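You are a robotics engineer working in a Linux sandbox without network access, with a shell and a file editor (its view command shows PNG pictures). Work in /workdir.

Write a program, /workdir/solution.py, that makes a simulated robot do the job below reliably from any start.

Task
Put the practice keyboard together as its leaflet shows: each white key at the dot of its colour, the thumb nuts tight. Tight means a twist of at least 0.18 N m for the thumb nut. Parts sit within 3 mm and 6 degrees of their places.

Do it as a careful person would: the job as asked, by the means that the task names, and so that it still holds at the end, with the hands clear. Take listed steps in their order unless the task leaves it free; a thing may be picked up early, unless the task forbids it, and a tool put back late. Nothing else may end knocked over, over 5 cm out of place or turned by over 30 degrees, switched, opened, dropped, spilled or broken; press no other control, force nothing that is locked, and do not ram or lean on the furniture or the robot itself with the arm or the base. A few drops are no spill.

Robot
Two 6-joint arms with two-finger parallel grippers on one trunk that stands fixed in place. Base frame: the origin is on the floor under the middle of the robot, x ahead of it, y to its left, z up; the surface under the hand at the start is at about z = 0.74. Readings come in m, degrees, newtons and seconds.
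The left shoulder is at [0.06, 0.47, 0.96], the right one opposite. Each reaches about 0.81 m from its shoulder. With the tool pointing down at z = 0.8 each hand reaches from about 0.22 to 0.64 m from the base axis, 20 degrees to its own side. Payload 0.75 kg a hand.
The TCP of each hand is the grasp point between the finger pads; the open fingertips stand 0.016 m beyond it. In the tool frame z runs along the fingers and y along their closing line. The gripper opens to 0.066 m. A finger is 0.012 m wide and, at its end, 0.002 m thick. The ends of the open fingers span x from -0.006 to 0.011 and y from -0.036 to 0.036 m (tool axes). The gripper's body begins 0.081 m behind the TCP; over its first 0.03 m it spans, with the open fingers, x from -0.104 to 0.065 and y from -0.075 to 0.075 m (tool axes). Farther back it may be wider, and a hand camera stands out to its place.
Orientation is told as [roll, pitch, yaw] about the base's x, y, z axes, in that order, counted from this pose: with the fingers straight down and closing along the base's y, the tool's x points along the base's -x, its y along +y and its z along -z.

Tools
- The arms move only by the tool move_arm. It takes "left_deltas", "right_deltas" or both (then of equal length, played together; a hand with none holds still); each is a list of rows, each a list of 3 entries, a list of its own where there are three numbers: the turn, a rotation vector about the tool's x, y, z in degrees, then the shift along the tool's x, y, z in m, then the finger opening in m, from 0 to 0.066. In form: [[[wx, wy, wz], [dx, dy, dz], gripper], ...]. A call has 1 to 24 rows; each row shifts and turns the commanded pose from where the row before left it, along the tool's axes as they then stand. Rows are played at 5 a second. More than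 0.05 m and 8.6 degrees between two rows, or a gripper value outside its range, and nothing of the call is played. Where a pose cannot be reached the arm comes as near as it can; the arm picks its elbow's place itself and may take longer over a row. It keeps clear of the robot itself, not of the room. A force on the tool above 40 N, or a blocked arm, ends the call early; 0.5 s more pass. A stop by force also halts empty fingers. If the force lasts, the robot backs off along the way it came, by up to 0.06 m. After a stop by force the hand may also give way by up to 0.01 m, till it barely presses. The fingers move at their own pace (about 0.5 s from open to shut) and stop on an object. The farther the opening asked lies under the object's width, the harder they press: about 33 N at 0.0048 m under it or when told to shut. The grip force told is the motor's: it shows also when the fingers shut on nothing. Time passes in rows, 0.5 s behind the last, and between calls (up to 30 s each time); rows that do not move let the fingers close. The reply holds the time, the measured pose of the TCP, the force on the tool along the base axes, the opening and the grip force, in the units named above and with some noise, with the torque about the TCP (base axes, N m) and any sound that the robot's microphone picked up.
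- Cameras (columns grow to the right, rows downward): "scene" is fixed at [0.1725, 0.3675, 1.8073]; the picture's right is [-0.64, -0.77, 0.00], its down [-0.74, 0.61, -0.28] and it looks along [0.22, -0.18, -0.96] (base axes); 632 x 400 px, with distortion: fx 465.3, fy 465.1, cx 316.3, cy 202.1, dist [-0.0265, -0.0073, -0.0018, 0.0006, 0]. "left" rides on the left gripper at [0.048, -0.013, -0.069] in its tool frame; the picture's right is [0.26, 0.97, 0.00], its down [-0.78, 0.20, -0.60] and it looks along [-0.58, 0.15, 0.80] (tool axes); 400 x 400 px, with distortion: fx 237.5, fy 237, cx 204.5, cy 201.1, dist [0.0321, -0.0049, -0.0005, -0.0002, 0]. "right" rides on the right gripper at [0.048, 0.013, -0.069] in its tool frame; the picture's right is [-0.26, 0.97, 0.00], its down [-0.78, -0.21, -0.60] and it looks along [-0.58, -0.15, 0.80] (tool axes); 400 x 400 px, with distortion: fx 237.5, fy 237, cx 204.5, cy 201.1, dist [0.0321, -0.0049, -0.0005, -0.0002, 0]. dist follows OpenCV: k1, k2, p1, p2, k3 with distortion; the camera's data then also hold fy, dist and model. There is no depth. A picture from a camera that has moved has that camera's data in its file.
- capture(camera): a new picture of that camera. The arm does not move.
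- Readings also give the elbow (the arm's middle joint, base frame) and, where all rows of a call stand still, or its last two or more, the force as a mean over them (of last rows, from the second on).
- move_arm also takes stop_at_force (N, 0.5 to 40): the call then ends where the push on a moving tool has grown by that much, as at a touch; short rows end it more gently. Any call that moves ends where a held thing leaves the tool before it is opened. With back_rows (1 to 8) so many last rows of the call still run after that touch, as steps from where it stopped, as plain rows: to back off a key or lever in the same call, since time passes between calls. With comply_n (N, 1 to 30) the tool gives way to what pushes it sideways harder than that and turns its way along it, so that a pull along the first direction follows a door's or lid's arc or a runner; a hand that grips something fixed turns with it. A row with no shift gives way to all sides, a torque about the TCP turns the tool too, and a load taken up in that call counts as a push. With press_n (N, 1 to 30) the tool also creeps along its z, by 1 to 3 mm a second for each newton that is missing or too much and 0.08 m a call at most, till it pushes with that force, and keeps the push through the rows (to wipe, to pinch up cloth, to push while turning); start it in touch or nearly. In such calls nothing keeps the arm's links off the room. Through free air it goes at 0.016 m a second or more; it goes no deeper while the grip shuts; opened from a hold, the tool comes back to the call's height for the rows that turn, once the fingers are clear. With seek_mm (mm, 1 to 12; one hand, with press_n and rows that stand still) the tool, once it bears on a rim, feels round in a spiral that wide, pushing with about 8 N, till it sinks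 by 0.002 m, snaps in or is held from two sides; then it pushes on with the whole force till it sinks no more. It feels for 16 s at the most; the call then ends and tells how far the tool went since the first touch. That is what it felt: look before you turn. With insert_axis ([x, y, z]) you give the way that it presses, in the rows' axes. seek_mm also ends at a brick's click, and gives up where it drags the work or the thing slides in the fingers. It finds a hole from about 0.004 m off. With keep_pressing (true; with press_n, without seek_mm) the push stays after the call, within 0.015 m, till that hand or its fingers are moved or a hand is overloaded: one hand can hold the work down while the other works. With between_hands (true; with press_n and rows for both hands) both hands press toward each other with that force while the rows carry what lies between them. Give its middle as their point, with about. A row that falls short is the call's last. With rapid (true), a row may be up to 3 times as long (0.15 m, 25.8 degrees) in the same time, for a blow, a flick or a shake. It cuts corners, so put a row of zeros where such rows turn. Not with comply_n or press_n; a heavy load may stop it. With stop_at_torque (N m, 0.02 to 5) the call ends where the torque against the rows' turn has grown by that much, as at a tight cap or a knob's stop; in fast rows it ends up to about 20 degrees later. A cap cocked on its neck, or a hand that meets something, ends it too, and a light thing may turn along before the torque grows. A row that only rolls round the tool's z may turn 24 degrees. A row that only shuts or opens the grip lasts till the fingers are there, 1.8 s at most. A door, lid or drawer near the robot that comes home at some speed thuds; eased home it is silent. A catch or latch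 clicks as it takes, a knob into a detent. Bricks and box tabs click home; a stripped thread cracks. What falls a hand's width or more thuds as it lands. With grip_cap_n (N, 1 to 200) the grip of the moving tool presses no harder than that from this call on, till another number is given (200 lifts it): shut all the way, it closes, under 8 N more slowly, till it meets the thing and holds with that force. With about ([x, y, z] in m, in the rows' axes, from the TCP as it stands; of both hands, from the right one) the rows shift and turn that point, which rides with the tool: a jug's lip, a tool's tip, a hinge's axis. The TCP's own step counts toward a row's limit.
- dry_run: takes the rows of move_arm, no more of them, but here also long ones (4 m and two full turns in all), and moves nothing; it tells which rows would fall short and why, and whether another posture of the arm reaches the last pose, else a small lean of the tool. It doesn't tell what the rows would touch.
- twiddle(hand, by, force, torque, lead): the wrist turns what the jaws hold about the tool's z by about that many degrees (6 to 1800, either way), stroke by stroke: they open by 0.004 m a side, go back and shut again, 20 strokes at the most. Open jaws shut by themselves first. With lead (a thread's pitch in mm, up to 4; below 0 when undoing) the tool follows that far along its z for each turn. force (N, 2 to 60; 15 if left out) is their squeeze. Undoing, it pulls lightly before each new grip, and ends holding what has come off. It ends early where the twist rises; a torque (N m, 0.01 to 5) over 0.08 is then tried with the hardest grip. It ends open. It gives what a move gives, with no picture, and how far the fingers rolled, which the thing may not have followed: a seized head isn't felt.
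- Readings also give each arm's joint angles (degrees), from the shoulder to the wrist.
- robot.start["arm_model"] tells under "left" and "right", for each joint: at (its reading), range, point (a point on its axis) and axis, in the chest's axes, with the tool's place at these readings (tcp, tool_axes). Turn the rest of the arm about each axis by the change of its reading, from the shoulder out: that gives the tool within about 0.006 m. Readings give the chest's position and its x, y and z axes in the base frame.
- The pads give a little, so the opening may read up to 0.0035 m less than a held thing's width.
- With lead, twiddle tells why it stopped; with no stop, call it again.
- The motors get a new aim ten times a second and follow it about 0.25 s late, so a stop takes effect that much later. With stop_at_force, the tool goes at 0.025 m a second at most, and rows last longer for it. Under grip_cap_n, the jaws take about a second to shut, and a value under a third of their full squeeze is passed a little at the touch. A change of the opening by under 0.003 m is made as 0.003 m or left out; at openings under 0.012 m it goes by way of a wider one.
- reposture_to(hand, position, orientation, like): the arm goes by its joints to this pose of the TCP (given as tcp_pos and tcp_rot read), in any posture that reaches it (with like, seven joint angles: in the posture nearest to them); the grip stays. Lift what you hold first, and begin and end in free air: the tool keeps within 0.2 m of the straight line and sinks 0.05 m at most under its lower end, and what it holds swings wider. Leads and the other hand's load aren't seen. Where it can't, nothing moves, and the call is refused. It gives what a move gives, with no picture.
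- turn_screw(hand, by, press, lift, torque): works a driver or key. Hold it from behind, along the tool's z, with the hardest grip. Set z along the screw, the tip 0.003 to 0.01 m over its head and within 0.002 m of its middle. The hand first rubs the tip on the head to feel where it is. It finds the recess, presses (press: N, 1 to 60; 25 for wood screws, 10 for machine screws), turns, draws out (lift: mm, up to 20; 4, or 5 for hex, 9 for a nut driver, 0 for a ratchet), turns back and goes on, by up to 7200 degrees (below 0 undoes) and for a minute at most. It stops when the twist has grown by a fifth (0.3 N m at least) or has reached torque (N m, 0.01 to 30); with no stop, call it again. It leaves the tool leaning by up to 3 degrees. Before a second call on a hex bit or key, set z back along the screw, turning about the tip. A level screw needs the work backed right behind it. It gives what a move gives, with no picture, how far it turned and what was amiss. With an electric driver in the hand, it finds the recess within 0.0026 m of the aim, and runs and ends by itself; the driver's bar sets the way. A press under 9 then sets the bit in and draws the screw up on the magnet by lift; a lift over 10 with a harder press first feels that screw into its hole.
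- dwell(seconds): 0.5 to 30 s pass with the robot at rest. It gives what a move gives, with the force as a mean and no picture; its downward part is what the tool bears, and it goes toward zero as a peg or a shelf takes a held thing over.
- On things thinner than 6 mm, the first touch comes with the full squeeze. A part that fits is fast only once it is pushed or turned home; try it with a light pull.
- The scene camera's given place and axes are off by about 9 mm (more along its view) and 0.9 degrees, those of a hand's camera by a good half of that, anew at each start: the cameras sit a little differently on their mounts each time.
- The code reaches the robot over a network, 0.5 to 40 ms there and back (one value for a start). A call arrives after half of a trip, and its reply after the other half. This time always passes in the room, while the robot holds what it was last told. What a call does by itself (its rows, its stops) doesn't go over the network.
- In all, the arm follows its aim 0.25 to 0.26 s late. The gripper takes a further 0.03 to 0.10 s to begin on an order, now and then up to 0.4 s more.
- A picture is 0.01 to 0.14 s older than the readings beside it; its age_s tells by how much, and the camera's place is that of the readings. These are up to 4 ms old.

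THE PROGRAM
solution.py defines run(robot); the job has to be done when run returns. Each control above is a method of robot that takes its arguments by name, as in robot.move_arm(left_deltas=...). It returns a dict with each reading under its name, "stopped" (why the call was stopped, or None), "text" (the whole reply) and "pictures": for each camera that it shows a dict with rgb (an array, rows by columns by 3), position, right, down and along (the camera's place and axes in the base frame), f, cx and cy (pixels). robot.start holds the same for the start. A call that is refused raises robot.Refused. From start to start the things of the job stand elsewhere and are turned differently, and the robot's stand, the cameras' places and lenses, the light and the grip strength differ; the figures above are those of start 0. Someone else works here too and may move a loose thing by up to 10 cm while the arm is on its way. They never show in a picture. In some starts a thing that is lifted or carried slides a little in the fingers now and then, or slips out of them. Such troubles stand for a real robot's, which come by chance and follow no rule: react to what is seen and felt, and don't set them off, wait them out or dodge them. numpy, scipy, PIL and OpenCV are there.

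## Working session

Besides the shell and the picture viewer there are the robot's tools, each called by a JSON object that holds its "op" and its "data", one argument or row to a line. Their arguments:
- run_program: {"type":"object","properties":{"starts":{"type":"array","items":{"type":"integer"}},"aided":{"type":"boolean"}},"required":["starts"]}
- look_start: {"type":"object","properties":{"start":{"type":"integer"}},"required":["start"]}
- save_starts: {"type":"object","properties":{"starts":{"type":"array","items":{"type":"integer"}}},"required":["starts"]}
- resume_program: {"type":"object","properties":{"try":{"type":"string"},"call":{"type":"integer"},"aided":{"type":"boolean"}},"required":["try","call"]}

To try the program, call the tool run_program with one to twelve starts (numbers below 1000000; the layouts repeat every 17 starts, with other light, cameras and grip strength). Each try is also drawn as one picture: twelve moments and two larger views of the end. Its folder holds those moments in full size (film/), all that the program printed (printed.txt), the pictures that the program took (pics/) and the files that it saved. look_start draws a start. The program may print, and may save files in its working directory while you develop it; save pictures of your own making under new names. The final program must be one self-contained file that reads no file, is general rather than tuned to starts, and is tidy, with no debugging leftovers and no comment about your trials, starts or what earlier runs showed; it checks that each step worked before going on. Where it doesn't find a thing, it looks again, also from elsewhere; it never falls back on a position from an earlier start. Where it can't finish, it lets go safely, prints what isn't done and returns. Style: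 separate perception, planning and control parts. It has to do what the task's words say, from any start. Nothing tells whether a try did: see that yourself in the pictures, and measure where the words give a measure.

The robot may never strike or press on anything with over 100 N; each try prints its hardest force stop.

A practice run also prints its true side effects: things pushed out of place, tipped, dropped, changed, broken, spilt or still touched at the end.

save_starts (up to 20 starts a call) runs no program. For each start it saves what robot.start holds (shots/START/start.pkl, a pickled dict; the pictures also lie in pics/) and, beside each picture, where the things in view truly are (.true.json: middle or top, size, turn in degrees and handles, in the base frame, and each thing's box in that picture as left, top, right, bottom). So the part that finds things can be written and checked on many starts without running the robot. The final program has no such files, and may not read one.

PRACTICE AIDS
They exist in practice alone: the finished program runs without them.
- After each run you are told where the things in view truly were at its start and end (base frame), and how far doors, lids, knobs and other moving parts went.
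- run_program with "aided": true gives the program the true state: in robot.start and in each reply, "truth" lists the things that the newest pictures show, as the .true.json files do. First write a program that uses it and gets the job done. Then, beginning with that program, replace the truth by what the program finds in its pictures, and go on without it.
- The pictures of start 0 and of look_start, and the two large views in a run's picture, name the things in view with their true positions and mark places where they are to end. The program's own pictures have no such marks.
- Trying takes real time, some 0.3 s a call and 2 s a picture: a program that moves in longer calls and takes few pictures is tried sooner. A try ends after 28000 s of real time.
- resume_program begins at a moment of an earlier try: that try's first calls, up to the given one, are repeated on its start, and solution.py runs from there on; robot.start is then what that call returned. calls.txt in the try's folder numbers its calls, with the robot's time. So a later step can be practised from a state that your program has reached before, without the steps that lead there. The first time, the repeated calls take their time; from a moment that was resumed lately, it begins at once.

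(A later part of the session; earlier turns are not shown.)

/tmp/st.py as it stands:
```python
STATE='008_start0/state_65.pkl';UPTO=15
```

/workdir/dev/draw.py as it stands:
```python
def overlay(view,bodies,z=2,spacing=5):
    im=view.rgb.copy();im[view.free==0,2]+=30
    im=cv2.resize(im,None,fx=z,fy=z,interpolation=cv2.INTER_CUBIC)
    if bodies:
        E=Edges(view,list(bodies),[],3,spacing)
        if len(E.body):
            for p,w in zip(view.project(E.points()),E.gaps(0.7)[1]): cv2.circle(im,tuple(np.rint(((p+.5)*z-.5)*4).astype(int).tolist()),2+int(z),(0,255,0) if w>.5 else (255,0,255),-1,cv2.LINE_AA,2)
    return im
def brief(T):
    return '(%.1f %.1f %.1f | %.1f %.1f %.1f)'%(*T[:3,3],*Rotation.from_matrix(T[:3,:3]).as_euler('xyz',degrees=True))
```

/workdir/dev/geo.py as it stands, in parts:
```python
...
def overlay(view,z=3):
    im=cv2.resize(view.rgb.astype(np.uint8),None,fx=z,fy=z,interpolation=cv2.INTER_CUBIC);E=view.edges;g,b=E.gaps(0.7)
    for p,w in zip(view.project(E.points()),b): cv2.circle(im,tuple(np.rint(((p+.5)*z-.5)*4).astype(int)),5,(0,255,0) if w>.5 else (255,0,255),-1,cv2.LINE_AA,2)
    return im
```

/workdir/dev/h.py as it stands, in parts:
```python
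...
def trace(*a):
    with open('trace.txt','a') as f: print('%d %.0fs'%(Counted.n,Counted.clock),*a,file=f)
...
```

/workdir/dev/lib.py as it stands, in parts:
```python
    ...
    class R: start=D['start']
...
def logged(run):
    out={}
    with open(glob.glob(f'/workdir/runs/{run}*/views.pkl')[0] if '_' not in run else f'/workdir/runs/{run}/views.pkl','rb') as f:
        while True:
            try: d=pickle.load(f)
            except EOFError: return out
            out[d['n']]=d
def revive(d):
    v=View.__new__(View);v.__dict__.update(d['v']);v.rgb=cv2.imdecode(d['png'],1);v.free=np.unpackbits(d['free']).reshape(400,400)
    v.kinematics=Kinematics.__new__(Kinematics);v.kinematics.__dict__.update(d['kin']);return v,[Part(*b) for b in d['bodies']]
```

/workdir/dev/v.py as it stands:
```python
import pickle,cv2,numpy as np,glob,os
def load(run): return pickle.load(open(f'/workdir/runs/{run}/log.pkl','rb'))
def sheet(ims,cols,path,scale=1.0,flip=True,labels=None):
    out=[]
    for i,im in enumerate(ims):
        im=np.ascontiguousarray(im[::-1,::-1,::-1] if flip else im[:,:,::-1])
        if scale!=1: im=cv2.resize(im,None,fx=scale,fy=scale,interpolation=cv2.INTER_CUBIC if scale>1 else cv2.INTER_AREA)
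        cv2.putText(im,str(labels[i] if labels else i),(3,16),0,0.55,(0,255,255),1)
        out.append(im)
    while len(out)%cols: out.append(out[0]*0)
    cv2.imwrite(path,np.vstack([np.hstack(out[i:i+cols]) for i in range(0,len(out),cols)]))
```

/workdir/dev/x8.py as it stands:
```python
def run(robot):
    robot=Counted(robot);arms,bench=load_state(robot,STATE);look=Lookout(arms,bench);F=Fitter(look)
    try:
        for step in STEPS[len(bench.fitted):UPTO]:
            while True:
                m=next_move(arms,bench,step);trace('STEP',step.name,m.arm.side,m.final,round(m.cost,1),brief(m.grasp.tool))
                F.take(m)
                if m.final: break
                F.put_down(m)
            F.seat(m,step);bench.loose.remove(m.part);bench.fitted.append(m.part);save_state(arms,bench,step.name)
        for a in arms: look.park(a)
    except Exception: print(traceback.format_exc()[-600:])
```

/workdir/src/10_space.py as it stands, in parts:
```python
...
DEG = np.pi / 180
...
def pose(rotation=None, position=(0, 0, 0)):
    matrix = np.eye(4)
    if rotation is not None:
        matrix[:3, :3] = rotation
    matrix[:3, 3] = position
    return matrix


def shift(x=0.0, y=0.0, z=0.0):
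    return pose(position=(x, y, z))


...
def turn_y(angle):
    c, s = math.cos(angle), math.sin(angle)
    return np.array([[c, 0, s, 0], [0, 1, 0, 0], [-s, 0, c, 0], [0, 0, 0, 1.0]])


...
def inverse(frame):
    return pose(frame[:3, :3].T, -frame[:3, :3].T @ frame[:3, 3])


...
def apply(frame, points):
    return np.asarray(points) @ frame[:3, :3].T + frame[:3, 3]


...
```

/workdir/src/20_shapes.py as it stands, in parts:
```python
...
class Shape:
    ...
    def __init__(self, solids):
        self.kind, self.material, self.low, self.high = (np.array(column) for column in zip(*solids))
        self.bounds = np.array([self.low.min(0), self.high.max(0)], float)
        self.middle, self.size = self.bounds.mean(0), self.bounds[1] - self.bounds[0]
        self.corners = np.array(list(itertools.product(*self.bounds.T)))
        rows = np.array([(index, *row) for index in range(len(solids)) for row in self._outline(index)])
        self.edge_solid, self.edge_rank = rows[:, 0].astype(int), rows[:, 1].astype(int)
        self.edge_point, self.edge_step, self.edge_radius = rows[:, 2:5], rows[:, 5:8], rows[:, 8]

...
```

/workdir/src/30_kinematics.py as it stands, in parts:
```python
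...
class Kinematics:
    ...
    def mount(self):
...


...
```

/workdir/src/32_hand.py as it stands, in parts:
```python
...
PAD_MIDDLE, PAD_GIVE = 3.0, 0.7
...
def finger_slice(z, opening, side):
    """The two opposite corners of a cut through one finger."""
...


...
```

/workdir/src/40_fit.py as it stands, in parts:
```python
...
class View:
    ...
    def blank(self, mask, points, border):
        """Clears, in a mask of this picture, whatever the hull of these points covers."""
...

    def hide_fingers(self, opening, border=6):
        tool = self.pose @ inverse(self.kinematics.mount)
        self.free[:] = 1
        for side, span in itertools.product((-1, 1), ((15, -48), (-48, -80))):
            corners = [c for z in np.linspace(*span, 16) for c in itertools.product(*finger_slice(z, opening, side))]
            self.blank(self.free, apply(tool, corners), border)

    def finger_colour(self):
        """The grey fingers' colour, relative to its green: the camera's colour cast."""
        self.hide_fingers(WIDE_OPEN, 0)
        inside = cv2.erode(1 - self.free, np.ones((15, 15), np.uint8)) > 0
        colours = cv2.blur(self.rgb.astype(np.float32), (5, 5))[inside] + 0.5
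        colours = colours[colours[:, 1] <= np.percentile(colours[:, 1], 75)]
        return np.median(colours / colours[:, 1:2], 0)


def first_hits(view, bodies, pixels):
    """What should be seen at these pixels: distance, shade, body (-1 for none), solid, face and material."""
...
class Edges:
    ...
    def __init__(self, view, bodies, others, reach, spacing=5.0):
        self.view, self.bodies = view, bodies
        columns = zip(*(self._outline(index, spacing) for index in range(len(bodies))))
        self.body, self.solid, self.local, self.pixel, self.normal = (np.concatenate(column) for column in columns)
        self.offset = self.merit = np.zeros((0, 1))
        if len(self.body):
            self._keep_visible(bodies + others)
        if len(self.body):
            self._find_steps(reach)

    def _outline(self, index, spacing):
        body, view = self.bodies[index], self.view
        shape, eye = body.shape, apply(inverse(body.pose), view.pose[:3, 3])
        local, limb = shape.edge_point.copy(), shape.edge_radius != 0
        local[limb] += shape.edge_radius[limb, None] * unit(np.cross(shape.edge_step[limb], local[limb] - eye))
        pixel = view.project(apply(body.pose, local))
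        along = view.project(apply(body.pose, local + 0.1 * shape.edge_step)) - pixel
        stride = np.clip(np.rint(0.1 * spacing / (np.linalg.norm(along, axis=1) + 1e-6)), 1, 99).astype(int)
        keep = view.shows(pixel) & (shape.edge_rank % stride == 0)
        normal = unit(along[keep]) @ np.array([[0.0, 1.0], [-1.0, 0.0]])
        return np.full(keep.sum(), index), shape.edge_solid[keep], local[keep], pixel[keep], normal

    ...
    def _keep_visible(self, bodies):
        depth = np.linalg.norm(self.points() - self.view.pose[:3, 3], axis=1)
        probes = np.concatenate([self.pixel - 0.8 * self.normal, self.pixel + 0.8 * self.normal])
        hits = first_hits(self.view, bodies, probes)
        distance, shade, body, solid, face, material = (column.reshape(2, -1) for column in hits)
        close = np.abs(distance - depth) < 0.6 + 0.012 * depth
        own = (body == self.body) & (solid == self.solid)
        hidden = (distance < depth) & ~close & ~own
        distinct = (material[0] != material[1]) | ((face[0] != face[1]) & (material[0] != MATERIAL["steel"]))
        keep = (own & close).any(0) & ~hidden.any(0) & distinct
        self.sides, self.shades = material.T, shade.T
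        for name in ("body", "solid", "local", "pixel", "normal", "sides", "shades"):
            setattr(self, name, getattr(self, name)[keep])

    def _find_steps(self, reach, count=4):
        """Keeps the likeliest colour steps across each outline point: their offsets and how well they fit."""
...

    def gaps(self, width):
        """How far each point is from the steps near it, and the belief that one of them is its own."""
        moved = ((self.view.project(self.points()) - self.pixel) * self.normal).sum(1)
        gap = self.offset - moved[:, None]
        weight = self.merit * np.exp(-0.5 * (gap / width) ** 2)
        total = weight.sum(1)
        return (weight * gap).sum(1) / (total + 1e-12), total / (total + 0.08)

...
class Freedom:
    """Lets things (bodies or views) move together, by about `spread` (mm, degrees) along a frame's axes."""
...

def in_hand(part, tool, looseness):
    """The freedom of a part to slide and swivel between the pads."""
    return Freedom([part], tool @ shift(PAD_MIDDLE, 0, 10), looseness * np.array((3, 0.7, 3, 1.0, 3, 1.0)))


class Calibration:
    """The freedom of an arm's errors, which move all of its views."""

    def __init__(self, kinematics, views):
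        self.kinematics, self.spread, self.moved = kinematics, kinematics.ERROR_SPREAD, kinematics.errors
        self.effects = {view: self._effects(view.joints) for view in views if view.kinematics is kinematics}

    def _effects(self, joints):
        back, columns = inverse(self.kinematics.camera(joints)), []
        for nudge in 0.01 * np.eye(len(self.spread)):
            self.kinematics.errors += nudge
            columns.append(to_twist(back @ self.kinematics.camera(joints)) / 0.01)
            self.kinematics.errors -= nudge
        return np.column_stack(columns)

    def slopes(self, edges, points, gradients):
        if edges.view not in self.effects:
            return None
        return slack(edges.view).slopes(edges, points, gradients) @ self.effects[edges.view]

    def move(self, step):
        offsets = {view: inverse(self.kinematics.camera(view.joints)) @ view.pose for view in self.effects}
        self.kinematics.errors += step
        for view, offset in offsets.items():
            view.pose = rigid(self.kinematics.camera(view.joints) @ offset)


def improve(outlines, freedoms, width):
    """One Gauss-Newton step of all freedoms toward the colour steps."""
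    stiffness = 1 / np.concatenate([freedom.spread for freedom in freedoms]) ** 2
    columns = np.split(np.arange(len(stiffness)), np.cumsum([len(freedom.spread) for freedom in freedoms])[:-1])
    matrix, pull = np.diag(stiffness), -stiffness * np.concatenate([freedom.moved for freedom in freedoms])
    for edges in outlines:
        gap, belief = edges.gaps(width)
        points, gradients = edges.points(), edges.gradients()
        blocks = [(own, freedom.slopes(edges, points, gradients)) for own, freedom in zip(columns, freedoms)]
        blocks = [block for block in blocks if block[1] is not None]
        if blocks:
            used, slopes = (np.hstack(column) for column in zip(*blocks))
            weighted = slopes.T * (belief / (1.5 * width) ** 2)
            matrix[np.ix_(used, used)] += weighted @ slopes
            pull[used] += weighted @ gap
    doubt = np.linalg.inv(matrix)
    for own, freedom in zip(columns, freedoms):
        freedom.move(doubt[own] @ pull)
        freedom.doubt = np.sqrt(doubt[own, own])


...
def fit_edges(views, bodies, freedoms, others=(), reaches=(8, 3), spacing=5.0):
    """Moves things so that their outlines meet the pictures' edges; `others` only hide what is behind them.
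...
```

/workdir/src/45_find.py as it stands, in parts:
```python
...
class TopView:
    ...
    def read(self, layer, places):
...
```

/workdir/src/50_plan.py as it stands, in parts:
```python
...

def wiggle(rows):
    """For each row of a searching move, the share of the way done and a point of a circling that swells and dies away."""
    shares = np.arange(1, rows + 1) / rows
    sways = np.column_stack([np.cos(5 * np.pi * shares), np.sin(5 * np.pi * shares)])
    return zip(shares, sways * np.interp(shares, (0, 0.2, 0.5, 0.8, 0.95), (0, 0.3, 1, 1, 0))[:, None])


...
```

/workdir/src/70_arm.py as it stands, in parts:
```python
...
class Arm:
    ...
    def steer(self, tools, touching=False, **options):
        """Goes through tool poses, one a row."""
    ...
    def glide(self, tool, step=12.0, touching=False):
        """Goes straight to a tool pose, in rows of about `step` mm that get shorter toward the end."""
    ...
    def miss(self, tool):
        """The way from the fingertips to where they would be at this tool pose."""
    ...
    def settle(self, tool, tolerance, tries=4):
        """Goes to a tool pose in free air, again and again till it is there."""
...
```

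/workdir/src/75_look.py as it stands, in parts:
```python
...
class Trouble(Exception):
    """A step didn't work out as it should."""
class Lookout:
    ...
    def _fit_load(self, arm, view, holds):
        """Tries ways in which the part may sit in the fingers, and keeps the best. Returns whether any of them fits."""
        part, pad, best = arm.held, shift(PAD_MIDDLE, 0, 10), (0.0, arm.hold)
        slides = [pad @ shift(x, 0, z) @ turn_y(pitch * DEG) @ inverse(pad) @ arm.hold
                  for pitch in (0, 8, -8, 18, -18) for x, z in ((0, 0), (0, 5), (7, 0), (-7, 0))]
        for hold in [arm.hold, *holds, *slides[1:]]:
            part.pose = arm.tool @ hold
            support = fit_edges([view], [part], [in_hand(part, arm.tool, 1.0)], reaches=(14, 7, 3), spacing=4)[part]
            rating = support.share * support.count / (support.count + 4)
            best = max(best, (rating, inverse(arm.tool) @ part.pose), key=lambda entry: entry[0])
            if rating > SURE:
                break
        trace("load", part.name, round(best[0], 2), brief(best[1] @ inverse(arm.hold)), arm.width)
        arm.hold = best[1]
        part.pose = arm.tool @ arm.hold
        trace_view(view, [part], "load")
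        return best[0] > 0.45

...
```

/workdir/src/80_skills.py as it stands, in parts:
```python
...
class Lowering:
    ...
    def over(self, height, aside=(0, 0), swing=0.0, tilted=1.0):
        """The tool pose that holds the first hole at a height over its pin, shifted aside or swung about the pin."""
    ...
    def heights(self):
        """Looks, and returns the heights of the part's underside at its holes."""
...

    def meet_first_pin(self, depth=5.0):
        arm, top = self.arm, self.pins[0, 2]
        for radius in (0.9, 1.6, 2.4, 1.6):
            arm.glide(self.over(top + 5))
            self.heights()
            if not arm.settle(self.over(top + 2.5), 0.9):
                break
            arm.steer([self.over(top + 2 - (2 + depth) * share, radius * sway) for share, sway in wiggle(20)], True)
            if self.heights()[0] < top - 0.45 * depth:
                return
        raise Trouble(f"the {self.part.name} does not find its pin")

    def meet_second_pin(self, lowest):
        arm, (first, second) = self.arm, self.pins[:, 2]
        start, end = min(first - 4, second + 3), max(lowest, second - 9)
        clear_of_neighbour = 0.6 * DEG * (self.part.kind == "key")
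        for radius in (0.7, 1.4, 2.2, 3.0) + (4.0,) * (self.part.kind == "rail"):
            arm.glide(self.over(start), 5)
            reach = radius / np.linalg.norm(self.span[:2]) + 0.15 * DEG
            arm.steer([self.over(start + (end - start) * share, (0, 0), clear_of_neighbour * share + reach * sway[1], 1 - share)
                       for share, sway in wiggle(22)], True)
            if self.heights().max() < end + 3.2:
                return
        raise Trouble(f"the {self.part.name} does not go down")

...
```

View /workdir/pics/a.png

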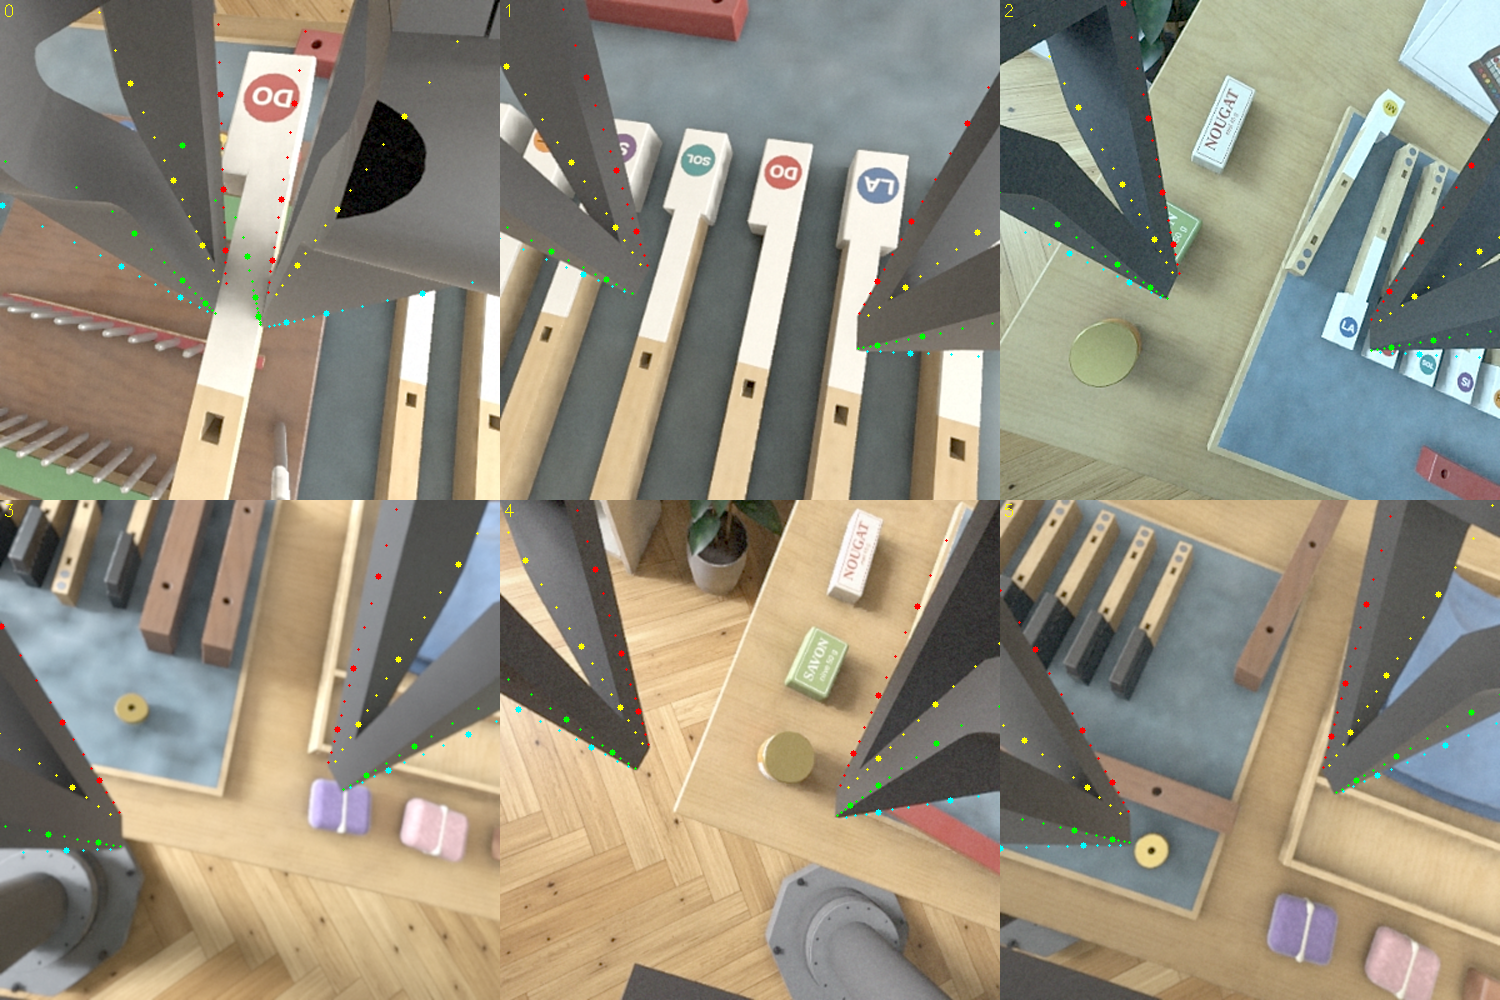

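```bash
cd /workdir && python3 - <<'EOF'
p='src/40_fit.py';s=open(p).read()
a=s.index('    def hide_fingers');b=s.index('    def finger_colour')
s=s[:a]+'''    def hide_fingers(self, opening, border=4):
        tool = self.pose @ inverse(self.kinematics.mount)
        self.free[:] = 1
        for side, span in itertools.product((-1, 1), ((15, 0), (0, -48), (-48, -80))):
            corners = np.array([c for z in np.linspace(*span, 16) for c in itertools.product(*finger_slice(z, opening, side))])
            inner = np.abs(corners[:, 1]) < opening / 2 + 2
            corners[:, 1] += side * inner * np.maximum(5 - corners[:, 2], 0) * np.where(corners[:, 0] > 0, 0.13, 0.04)
            self.blank(self.free, apply(tool, corners), border)

'''+s[b:]
open(p,'w').write(s)
EOF
cat > dev/f3.py <<'EOF'
from lib import *
L=logged('011');ims=[]
v,(p,)=revive(L[2]);hold=v.kinematics.mount@inverse(v.pose)@p.pose;hold0=hold
def show(h): 
    return 'hole %s rpy %s'%(apply(h,(114.25,0,0)).round(1),brief(inverse(hold0)@h).split('|')[1])
for n in(2,3,5,7,9,11,15,19):
    v,_=revive(L[n]);T=v.pose@inverse(v.kinematics.mount);old=v.free.copy();v.hide_fingers(12);R=[]
    pad=shift(3,0,10)
    for pitch in(0,-5,5,-10,10):
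        p.pose=T@pad@turn_y(pitch*DEG)@inverse(pad)@hold;s=fit_edges([v],[p],[Freedom([p],T@pad,(3,.7,3,.3,5,.7))],reaches=(14,7,3),spacing=4)[p];R.append((s.share,s.count,inverse(T)@p.pose))
    b=max(R,key=lambda r:r[0]);prev=hold;hold=b[2];p.pose=T@hold;ims.append(overlay(v,[p],1.25,4))
    print(n,[round(float(r[0]),2) for r in R],b[1],show(hold))
    v.free=old;s=fit_edges([v],[p],[Freedom([p],T@pad,(3,.7,3,.3,8,.7))],reaches=(7,3,3),spacing=4)[p];print('    near only %.2f'%s.share,show(inverse(T)@p.pose))
sheet([ims[k] for k in(1,3,7)],3,'/workdir/pics/a.png')
EOF
python3 dev/f3.py
```

```text
2 [0.88, 0.88, 0.88, 0.66, 0.7] 267 hole [28.  -0.3 38.2] rpy  0.2 0.6 -0.4)
    near only 0.87 hole [28.2 -0.3 38.2] rpy  0.0 0.0 -0.0)
3 [0.82, 0.82, 0.82, 0.62, 0.61] 267 hole [28.  -0.4 38.3] rpy  0.1 0.8 -0.2)
    near only 0.79 hole [27.3 -1.5 32.1] rpy  0.2 5.6 -1.0)
5 [0.84, 0.84, 0.84, 0.65, 0.62] 268 hole [28.  -0.4 38.2] rpy  0.1 0.7 -0.1)
    near only 0.78 hole [26.6 -1.3 33. ] rpy  0.3 7.2 -1.5)
7 [0.63, 0.62, 0.84, 0.57, 0.84] 232 hole [32.  -0.8 33.7] rpy  -0.1 -7.7 0.6)
    near only 0.76 hole [30.5 -1.7 28.9] rpy  0.2 -1.1 -0.7)
9 [0.86, 0.86, 0.85, 0.64, 0.69] 228 hole [32.6 -0.8 32.8] rpy  0.1 -9.0 0.4)
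    near only 0.83 hole [34.  -2.2 26.1] rpy  -0.1 -9.7 0.6)
11 [0.85, 0.64, 0.85, 0.59, 0.71] 217 hole [33.7 -0.9 31.2] rpy  0.0 -11.5 0.6)
    near only 0.83 hole [33.9 -0.9 30.9] rpy  -0.2 -12.4 1.0)
15 [0.84, 0.69, 0.84, 0.59, 0.76] 214 hole [34.5 -0.9 29.8] rpy  0.1 -13.6 0.6)
    near only 0.82 hole [34.8 -0.9 29.5] rpy  -0.1 -14.4 0.9)
19 [0.82, 0.68, 0.82, 0.63, 0.77] 201 hole [37.6 -2.4 21.4] rpy  -0.3 -19.7 1.3)
    near only 0.83 hole [36.6 -2.4 21.6] rpy  -0.0 -16.5 0.8)
```

View /workdir/pics/a.png

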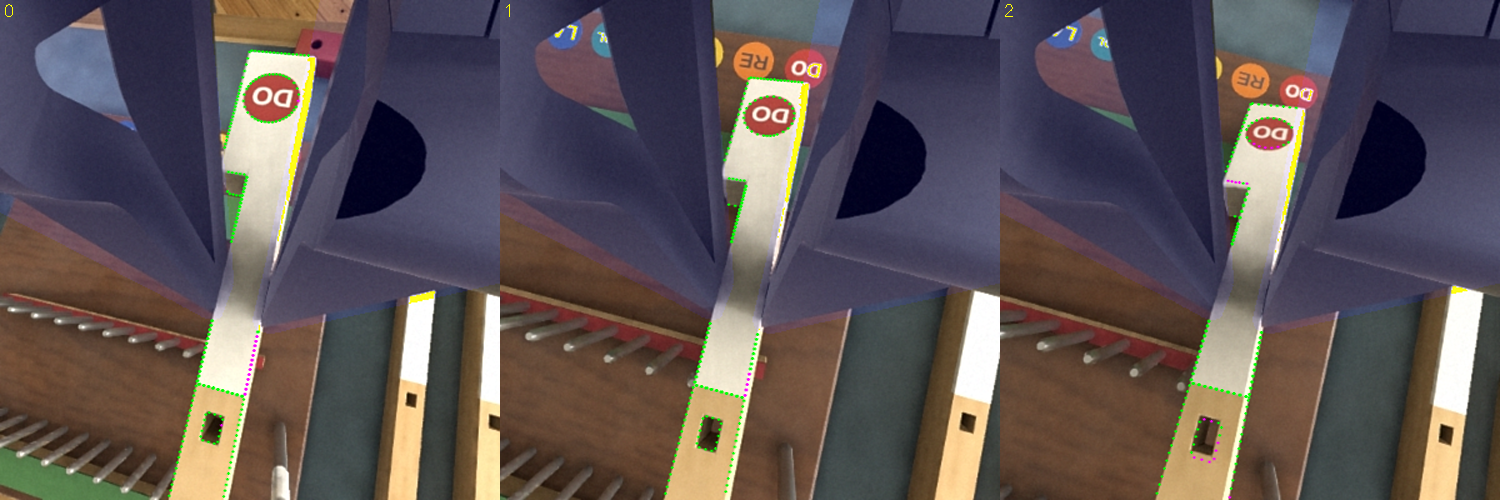

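```bash
cd /workdir && python3 - <<'EOF'
import sys;sys.path.insert(0,'dev')
from lib import *
L=logged('011');M=logged('008')
ims=[cv2.resize(revive(d)[0].rgb[:,130:280],None,fx=2.2,fy=2.2,interpolation=cv2.INTER_CUBIC) for d in (L[3],L[19],M[9],M[15],M[21])]
sheet(ims,5,'/workdir/pics/a.png')
v,(p,)=revive(L[2]);print(v.kinematics.mount[:3,3],v.kinematics.told_mount[:3,3],apply(inverse(p.pose),v.pose[:3,3]))
EOF
```

```text
[ 41.82 -11.35 -66.45] [ 48.47 -12.09 -70.15] [ 84.63  11.25 101.26]
```

View /workdir/pics/a.png

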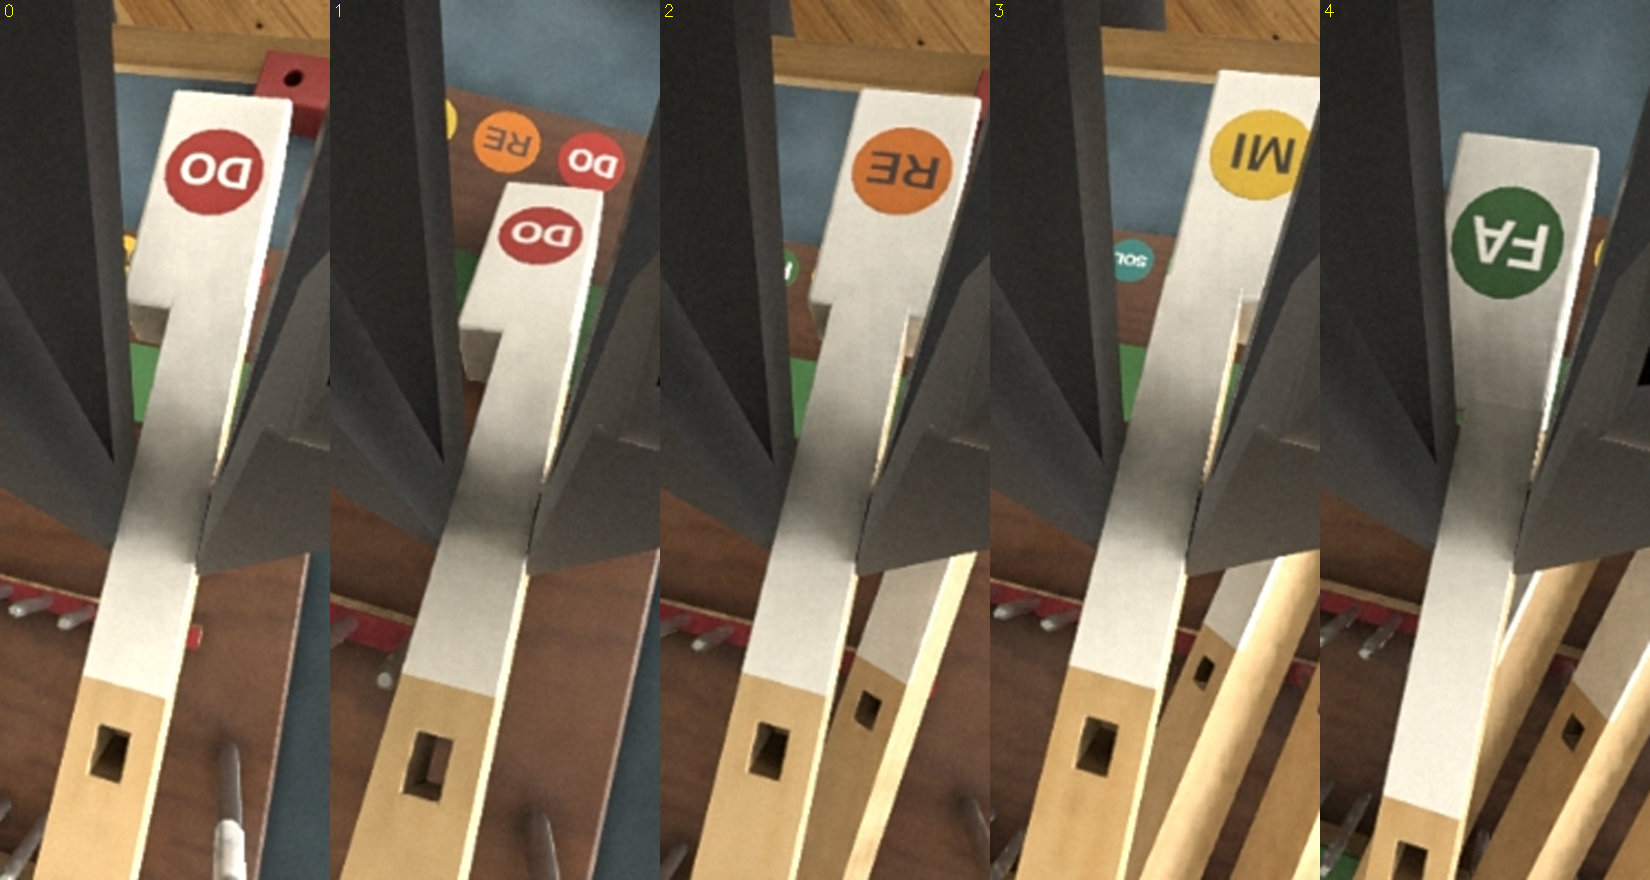

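```bash
cd /workdir && python3 - <<'EOF'
p='src/40_fit.py';s=open(p).read()
s=s.replace('''        keep = (own & close).any(0) & ~hidden.any(0) & distinct
''','''        inside = body == self.body
        keep = (own & (close | ~inside[::-1])).any(0) & ~hidden.any(0) & distinct
        # A crease right beside the silhouette can't be told from it.
        crease = np.flatnonzero(keep & inside.all(0) & (face[0] != face[1]))
        if len(crease):
            probes = np.concatenate([self.pixel[crease] + k * self.normal[crease] for k in (-3.5, 3.5)])
            keep[crease] = (first_hits(self.view, self.bodies, probes)[2].reshape(2, -1) == self.body[crease]).all(0)
''')
a=s.index('def in_hand');b=s.index('class Calibration')
s=s[:a]+'''def in_hand(part, tool, looseness):
    """The freedom of a part to slide and swivel between the pads, which keep it in their middle and square to them."""
    pad = tool @ shift(PAD_MIDDLE, 0, 10)
    freedom = Freedom([part], pad, (looseness, 0.8, looseness, 0.4, 2.5 * looseness, 0.7))
    held = inverse(pad) @ part.pose
    across = held[:3, np.abs(held[1, :3]).argmax()]
    across = across * np.sign(across[1])
    if across[1] > 0.99:
        middle = apply(held, (0, 0, part.shape.high[0, 2] / 2))
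        freedom.moved[1::2] = middle @ across, across[2], -across[0]
    return freedom


'''+s[b:]
open(p,'w').write(s)
p='dev/f3.py';s=open(p).read()
s=s.replace("Freedom([p],T@pad,(3,.7,3,.3,5,.7))","in_hand(p,T,1.5)").replace("Freedom([p],T@pad,(3,.7,3,.3,8,.7))","in_hand(p,T,1.5)")
open(p,'w').write(s)
EOF
python3 dev/f3.py
```

```text
2 [0.89, 0.89, 0.89, 0.66, 0.7] 259 hole [28.2 -0.6 37.8] rpy  0.8 0.4 -0.3)
    near only 0.90 hole [28.  -0.6 36.7] rpy  0.4 1.2 -0.3)
3 [0.85, 0.85, 0.84, 0.63, 0.62] 258 hole [27.7  0.4 39.1] rpy  -1.6 1.2 -0.4)
    near only 0.82 hole [26.2  0.9 43.1] rpy  -0.6 3.5 -0.4)
5 [0.86, 0.86, 0.86, 0.63, 0.59] 260 hole [27.7  0.4 39.1] rpy  -1.7 1.3 -0.4)
    near only 0.84 hole [26.2  0.9 43.1] rpy  -0.6 3.4 -0.3)
7 [0.64, 0.61, 0.85, 0.59, 0.85] 227 hole [31.3  0.2 35.4] rpy  -1.7 -6.6 0.3)
    near only 0.86 hole [30.4  0.4 38.3] rpy  -0.7 -5.2 0.4)
9 [0.86, 0.86, 0.86, 0.66, 0.68] 224 hole [31.7  0.3 35.3] rpy  -1.3 -7.5 0.0)
    near only 0.86 hole [31.4  0.5 37. ] rpy  -0.8 -7.3 0.3)
11 [0.86, 0.67, 0.86, 0.62, 0.86] 213 hole [32.6  0.2 34. ] rpy  -1.3 -9.9 0.2)
    near only 0.86 hole [32.3  0.4 35.5] rpy  -0.9 -9.7 0.5)
15 [0.86, 0.68, 0.86, 0.58, 0.66] 207 hole [33.3  0.3 33. ] rpy  -1.2 -11.8 0.1)
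    near only 0.86 hole [32.8  0.5 35. ] rpy  -0.5 -11.1 0.3)
19 [0.86, 0.71, 0.86, 0.65, 0.86] 200 hole [34.4  0.3 31.2] rpy  -1.2 -14.6 0.2)
    near only 0.87 hole [33.7  0.4 33.2] rpy  -0.6 -13.5 0.4)
```

```bash
cd /workdir && python3 - <<'EOF'
p='src/20_shapes.py';s=open(p).read()
s=s.replace('''        self.edge_point, self.edge_step''','''        self.edge_line = np.cumsum(np.diff(self.edge_rank, prepend=0) != 1)
        self.edge_point, self.edge_step''',1).replace("face\n\n\n    def gaps","face\n\n    def gaps")
open(p,'w').write(s)
p='src/40_fit.py';s=open(p).read()
s=s.replace('''        self.body, self.solid, self.local, self.pixel, self.normal = (np.concatenate(column) for column in columns)''','''        self.body, self.solid, self.line, self.local, self.pixel, self.normal = map(np.concatenate, columns)''')
s=s.replace('''            self._find_steps(reach)
''','''            self._find_steps(reach)
            # The points of one straight edge err together, so a long edge counts little more than a short one.
            bearing = np.int64(np.arctan2(*self.normal.T) % (2 * np.pi) / (np.pi / 2))
            _, edge, length = np.unique(np.c_[self.body, self.line, bearing] @ (10 ** 6, 5, 1), False, True, True)
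            self.weight = 1.5 / (1 + length[edge] / 4)
''')
s=s.replace("shape.edge_solid[keep], local[keep]","shape.edge_solid[keep], shape.edge_line[keep], local[keep]")
s=s.replace('("body", "solid", "local"','("body", "solid", "line", "local"')
s=s.replace("(belief / (1.5 * width) ** 2)","(belief * edges.weight / (1.5 * width) ** 2)")
open(p,'w').write(s)
EOF
python3 dev/f3.py; cat dev/s1.py
```

```text
2 [0.89, 0.89, 0.9, 0.65, 0.64] 261 hole [28.1 -0.5 38. ] rpy  0.5 0.5 -0.3)
    near only 0.90 hole [28.  -0.6 37. ] rpy  0.3 1.0 -0.3)
3 [0.85, 0.85, 0.86, 0.6, 0.61] 261 hole [28.1 -0.6 38. ] rpy  0.4 0.6 -0.1)
    near only 0.84 hole [28.  -0.7 36.9] rpy  0.3 1.3 -0.1)
5 [0.86, 0.85, 0.85, 0.6, 0.63] 261 hole [28.  -0.6 38.1] rpy  0.3 0.6 -0.1)
    near only 0.84 hole [28.  -0.7 37. ] rpy  0.2 1.3 -0.1)
7 [0.6, 0.6, 0.8, 0.55, 0.79] 226 hole [31.6 -0.3 34.6] rpy  -0.8 -7.0 0.3)
    near only 0.71 hole [31.8 -0.5 33.9] rpy  -0.7 -7.2 0.3)
9 [0.83, 0.83, 0.81, 0.66, 0.65] 223 hole [31.9  0.  34.7] rpy  -0.7 -7.7 0.0)
    near only 0.82 hole [32.1 -0.  34.6] rpy  -0.9 -8.4 0.2)
11 [0.84, 0.67, 0.83, 0.61, 0.83] 214 hole [32.7  0.  33.8] rpy  -0.8 -9.9 0.2)
    near only 0.85 hole [32.   0.3 35.4] rpy  -0.6 -8.5 0.2)
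15 [0.84, 0.67, 0.84, 0.61, 0.74] 207 hole [33.4  0.2 32.9] rpy  -0.8 -11.8 0.1)
    near only 0.86 hole [32.4  0.5 34.9] rpy  -0.4 -9.8 0.1)
19 [0.85, 0.7, 0.85, 0.66, 0.84] 202 hole [34.4  0.1 31.1] rpy  -0.8 -14.6 0.1)
    near only 0.86 hole [33.2  0.4 33.3] rpy  -0.4 -12.1 0.1)
from lib import *
for s in map(int,sys.argv[1:]):
    A,V=survey_data(f'006_start{s}');t0=time.time();bed=None;locked=[]
    for a in A.values():
        U=[v for v in V if v.side==a.side][::-1]
        for v in sorted(U,key=lambda v:v.pose[2,2]+(v.tag!='cal')):
            b=find_bed(v,749)
            if b:
                bed=bed or b;v.pose=bed.pose@inverse(b.pose)@v.pose;locked.append(v);U.remove(v);break
        mine=locked[-1:];calibrate(locked,[bed])
        while U:
            v=min(U,key=lambda v:min(np.abs(v.joints-u.joints).sum() for u in mine));U.remove(v);v.pose=v.kinematics.camera(v.joints)
            if lock(v,[bed],10 if len(mine)<3 else 5,4): mine.append(v);locked.append(v);len(mine)<5 and calibrate(locked,[bed])
        calibrate(locked,[bed]);a.gain/=colour_excess(mine,bed);a.gain/=colour_excess(mine,bed);print(s,a.side,len(mine),a.gain)
    for v in V:
        if v not in locked: v.pose=v.kinematics.camera(v.joints)
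        v.hide_fingers(66,9)
    t1=time.time()
    B=Bench();B.bed=bed;B.outline_mat(V);print('mat',B.mat.round().ravel());find_parts(V,B);Lookout(list(A.values()),B)._refine(V);find_parts(V,B);P=B.loose;compare([bed]+P,s)
    print('slack',np.std([slack(v).moved/[1,1,1,DEG,DEG,DEG] for v in locked],0),'time',round(t1-t0,1),round(time.time()-t1,1))
    pickle.dump(([a.gain for a in A.values()],A['left'].kinematics.errors,A['right'].kinematics.errors,[(v.pose,v in locked) for v in V],[(p.name,p.pose) for p in [bed]+P]),open(f'/tmp/s1_{s}.pkl','wb'))
```

```bash
cd /workdir && python3 - <<'EOF'
p='src/75_look.py';s=open(p).read()
a=s.index('        part, pad, best = ');b=s.index('        trace("load", part.name')
s=s[:a]+'''        part, pad, best = arm.held, shift(PAD_MIDDLE, 0, 10), (0.0, arm.hold)
        slides = [pad @ shift(x, 0, z) @ turn_y(pitch * DEG) @ inverse(pad) @ arm.hold
                  for x, z in ((0, 0), (0, 5), (7, 0), (-7, 0)) for pitch in (0, -6, 6, -13, 13, -21, 21)]
        for hold in [arm.hold, *holds, *slides[1:]]:
            part.pose = arm.tool @ hold
            support = fit_edges([view], [part], [in_hand(part, arm.tool, 1.5)], reaches=(12, 6, 3), spacing=4)[part]
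            rating = support.share * support.count / (support.count + 4) + 0.06 * (hold is arm.hold)
            best = max(best, (rating, inverse(arm.tool) @ part.pose), key=lambda entry: entry[0])
            if rating > 0.76:
                break
'''+s[b:]
open(p,'w').write(s)
p='src/80_skills.py';s=open(p).read()
a=s.index('    def meet_first_pin');b=s.index('    def meet_second_pin')
s=s[:a]+'''    def meet_first_pin(self):
        arm, top = self.arm, self.pins[0, 2]
        for radius in (0.0, 1.1, 1.9, 1.1, 2.7):
            arm.glide(self.over(top + 5))
            self.heights()
            if not arm.settle(self.over(top + 2.5), 0.8):
                break
            for height in (1.0, -0.5, -2.0):
                arm.steer([self.over(top + height + 1.5 * (1 - share), radius * sway) for share, sway in circling(10 if radius else 1)], True)
                trace("    step", arm.miss(self.over(top + height)).round(1), arm.reply[arm.side + "_ft_force"])
            arm.glide(self.over(top - 4.5), touching=True)
            if self.heights()[0] < top - 2.2:
                return
        raise Trouble(f"the {self.part.name} does not find its pin")

'''+s[b:]
open(p,'w').write(s)
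p='src/50_plan.py';s=open(p).read()
s=s.replace('''def wiggle(''','''def circling(rows):
    """For each row of a searching move, the share of the way done and a point of one round that ends in the middle."""
    shares = np.arange(1, rows + 1) / rows
    return zip(shares, np.column_stack([np.cos(8 * shares), np.sin(8 * shares)]) * (shares < 0.85)[:, None])


def wiggle(''')
open(p,'w').write(s)
EOF
./mk.sh dev/h.py /tmp/st.py dev/x8.py; (python3 dev/s1.py 0 1 2 4 7 11 > /tmp/s1.txt 2>&1 &)
```

```text
(no output)
```

{"op": "resume_program", "data": {
  "try": "008_start0",
  "call": 65
}}

```text
start 0: the program ran to its end; ended at 465 s after 257 calls; force stops 0; side effects: octave si is still touched; picture: runs/012_start0/film.png
truly, at the start (base frame, m): key bed middle [0.427, 0.189, 0.791], turned -90.0 degrees; do key middle [0.436, 0.516, 0.758], turned -90.0 degrees; re key middle [0.436, 0.387, 0.758], turned -90.0 degrees; mi key middle [0.435, 0.602, 0.758], turned -90.0 degrees; fa key middle [0.436, 0.344, 0.758], turned -90.0 degrees; sol key middle [0.436, 0.473, 0.758], turned -90.0 degrees; la key middle [0.436, 0.559, 0.758], turned -90.0 degrees; si key middle [0.436, 0.43, 0.758], turned -90.0 degrees; sharp key middle [0.451, 0.037, 0.763], turned -90.0 degrees; sharp key middle [0.451, -0.002, 0.763], turned -90.0 degrees; sharp key middle [0.451, -0.041, 0.763], turned -90.0 degrees; sharp key middle [0.522, -0.08, 0.763], turned -81.0 degrees; sharp key middle [0.451, -0.119, 0.763], turned -90.0 degrees; cheek block middle [0.438, -0.167, 0.767], turned -90.0 degrees; cheek block middle [0.317, -0.216, 0.767], turned -90.0 degrees; key stop rail middle [0.237, 0.36, 0.757], turned 86.0 degrees
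truly, at the end (base frame, m): key bed middle [0.427, 0.189, 0.791], turned -90.0 degrees; do key middle [0.436, 0.26, 0.785], turned -90.0 degrees; re key middle [0.436, 0.237, 0.785], turned -90.0 degrees; mi key middle [0.437, 0.213, 0.785], turned -89.0 degrees; fa key middle [0.437, 0.189, 0.785], turned -90.0 degrees; sol key middle [0.437, 0.166, 0.785], turned -90.0 degrees; la key middle [0.437, 0.143, 0.785], turned -90.0 degrees; si key middle [0.438, 0.118, 0.801], turned -89.0 degrees; sharp key middle [0.451, 0.037, 0.763], turned -90.0 degrees; sharp key middle [0.451, -0.002, 0.763], turned -90.0 degrees; sharp key middle [0.451, -0.041, 0.763], turned -90.0 degrees; sharp key middle [0.522, -0.08, 0.763], turned -81.0 degrees; sharp key middle [0.451, -0.119, 0.763], turned -90.0 degrees; cheek block middle [0.438, -0.167, 0.767], turned -90.0 degrees; cheek block middle [0.317, -0.216, 0.767], turned -90.0 degrees; key stop rail middle [0.237, 0.36, 0.757], turned 86.0 degrees
Traceback (most recent call last):
  File "solution.py", line 1824, in run
    F.seat(m,step);bench.loose.remove(m.part);bench.fitted.append(m.part);save_state(arms,bench,step.name)
    ~~~~~~^^^^^^^^
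  File "solution.py", line 1773, in seat
    lowering.meet_second_pin(lowering.lowest())
    ~~~~~~~~~~~~~~~~~~~~~~~~^^^^^^^^^^^^^^^^^^^
  File "solution.py", line 1688, in meet_second_pin
    raise Trouble(f"the {self.part.name} does not go down")
<run_path>.Trouble: the si does not go down
```

```bash
cd /workdir; grep slack /tmp/s1.txt; grep -E '^1[0-9] bed' /tmp/s1.txt | cut -c1-60; cat > dev/tr.sh <<'EOF'
#!/bin/bash
# tr.sh RUN [from] [to]: compact trace
awk -v a=${2:-0} -v b=${3:-99999} '$1>=a && $1<=b' /workdir/runs/$1*/trace.txt | grep -vE ' find |v[0-9]+ load$|STATE' | cut -c1-${W:-130}
EOF
chmod +x dev/tr.sh; dev/tr.sh 012 0 125
```

```text
slack [0.34 0.29 0.26 0.04 0.08 0.07] time 5.4 13.2
slack [0.32 0.46 0.39 0.13 0.12 0.07] time 6.5 16.4
slack [0.31 0.29 0.25 0.06 0.06 0.06] time 7.1 17.3
slack [0.35 0.52 0.33 0.07 0.08 0.08] time 5.6 17.7
slack [0.32 0.41 0.55 0.13 0.12 0.1 ] time 6.3 24.1
slack [0.3  0.26 0.32 0.07 0.08 0.06] time 8.9 18.9
18 bed -4,-0,2/-0; do -1,1,1/-0; la -1,-0,1/-0; si -2,-0,1/-
18 bed -4,-3,5/-1; la -0,-2,4/-1; do -1,-2,4/-1; sol -1,-3,4
18 bed 3,-2,1/-0; do 5,-1,1/-0; mi 5,-3,1/-1; la 5,-2,1/-1; 
17 bed 5,4,-1/1; fa 3,4,-2/0; la 2,4,-2/0; mi 2,3,-2/0; do 2
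18 bed 2,4,1/0; fa 2,5,1/0; sol 0,5,1/0; si 2,5,1/1; la 0,5,
18 bed -2,-2,1/0; la 0,-2,-0/-0; re -0,-2,-0/-0; fa -1,-2,-0
65 0s STEP do left True 0.8 (73.2 0.0 22.5 | 180.0 -24.0 -0.0)
69 123s v1 part do 0.85 [-0.4 -0.1 -0.1]
77 131s gripped 12.0 [-0.4 -0.5 -1.6] 32.7
79 133s load do 0.94 (-0.3 -0.3 0.3 | -0.1 -0.1 0.3) 12.0
83 147s load do 0.91 (0.0 0.0 0.0 | 0.1 -0.1 -0.1) 12.0
83 147s v4 bed 0.85 597 load 0.84 262 [-1.1 -0.4  1.   0.2  0.3  0.1]
85 149s load do 0.9 (0.0 0.0 -0.0 | 0.1 -0.0 0.0) 12.0
85 149s v6 bed 0.81 341 load 0.84 261 [ 0.5 -1.3  1.  -0.3 -0.1 -0.2]
85 149s   holes [[2.7, -0.2, 6.3], [2.7, -0.1, 12.6]] [-0.2, -0.1, 3.4]
88 151s     step [-0.9  0.5 -1.5] [1.1, -1.3, 3.2]
89 152s     step [ 0.1 -0.3 -0.6] [0.0, -0.9, 2.8]
90 152s     step [-0.3  0.1 -0.7] [0.6, -0.6, 3.3]
92 153s load do 0.91 (-0.0 -0.0 0.0 | -0.0 0.0 -0.0) 12.0
92 153s v8 bed 0.84 335 load 0.84 260 [ 0.8 -1.6  0.8 -0.4 -0.2 -0.4]
92 153s   holes [[1.4, 0.2, -2.0], [1.4, 0.4, 4.1]] [0.1, 0.8, 6.3]
94 154s load do 0.92 (-0.0 0.0 0.0 | -0.0 -0.0 -0.0) 12.0
94 154s v10 bed 0.85 362 load 0.86 260 [ 0.7 -1.9  1.2 -0.5 -0.2 -0.3]
94 154s   holes [[-1.2, 0.1, 4.4], [-1.2, -0.0, 10.3]] [0.4, 0.9, -5.8]
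97 158s     step [-0.6 -0.  -0.3] [0.4, -0.6, -0.8]
98 161s     step [-0.3  0.1 -0.5] [-1.4, 1.3, -0.7]
99 164s     step [-1.   0.3 -0.4] [2.7, -1.6, 0.9]
101 165s load do 0.9 (0.1 0.0 0.0 | 0.1 -0.1 -0.0) 12.0
101 165s v12 bed 0.83 350 load 0.84 259 [ 0.9 -1.6  0.9 -0.4 -0.2 -0.4]
101 165s   holes [[0.7, 0.4, -2.4], [0.7, 0.9, 3.8]] [1.3, -0.2, 4.5]
104 171s load do 0.91 (-0.0 0.0 -0.0 | 0.1 0.0 -0.2) 12.0
104 171s v14 bed 0.82 362 load 0.84 260 [ 1.2 -1.6  0.8 -0.5 -0.3 -0.3]
104 171s   holes [[-0.8, 0.6, -15.6], [-0.8, 1.2, -9.6]] [-3.0, 2.9, 2.5]
105 173s release 0.5 [ 0.1 -0.5  0.4]
110 179s v15 seated 0.76 (-0.2 0.4 -0.4 | 1.3 0.6 0.3)
110 179s STEP re left True 0.8 (73.2 0.0 22.5 | 180.0 -24.0 -0.0)
112 182s v16 part re 0.79 [-0.4 -0.3 -0.3]
117 187s gripped 12.0 [-0.7  0.3 -0. ] 33.0
119 189s load re 0.88 (0.0 -0.5 -0.2 | 0.1 0.0 -0.2) 12.0
121 192s load re 0.84 (-0.0 0.0 0.0 | 0.0 0.0 -0.0) 12.0
121 192s v19 bed 0.83 480 load 0.76 250 [-0.5 -0.8  0.7 -0.2  0.3 -0. ]
123 194s load re 0.85 (-0.0 -0.0 -0.0 | -0.0 0.0 -0.0) 12.0
123 194s v21 bed 0.83 358 load 0.78 250 [-0.3 -1.9  1.4 -0.6  0.4 -0.1]
123 194s   holes [[2.6, 0.1, 5.6], [2.6, 0.2, 11.7]] [0.5, -0.3, 3.2]
```

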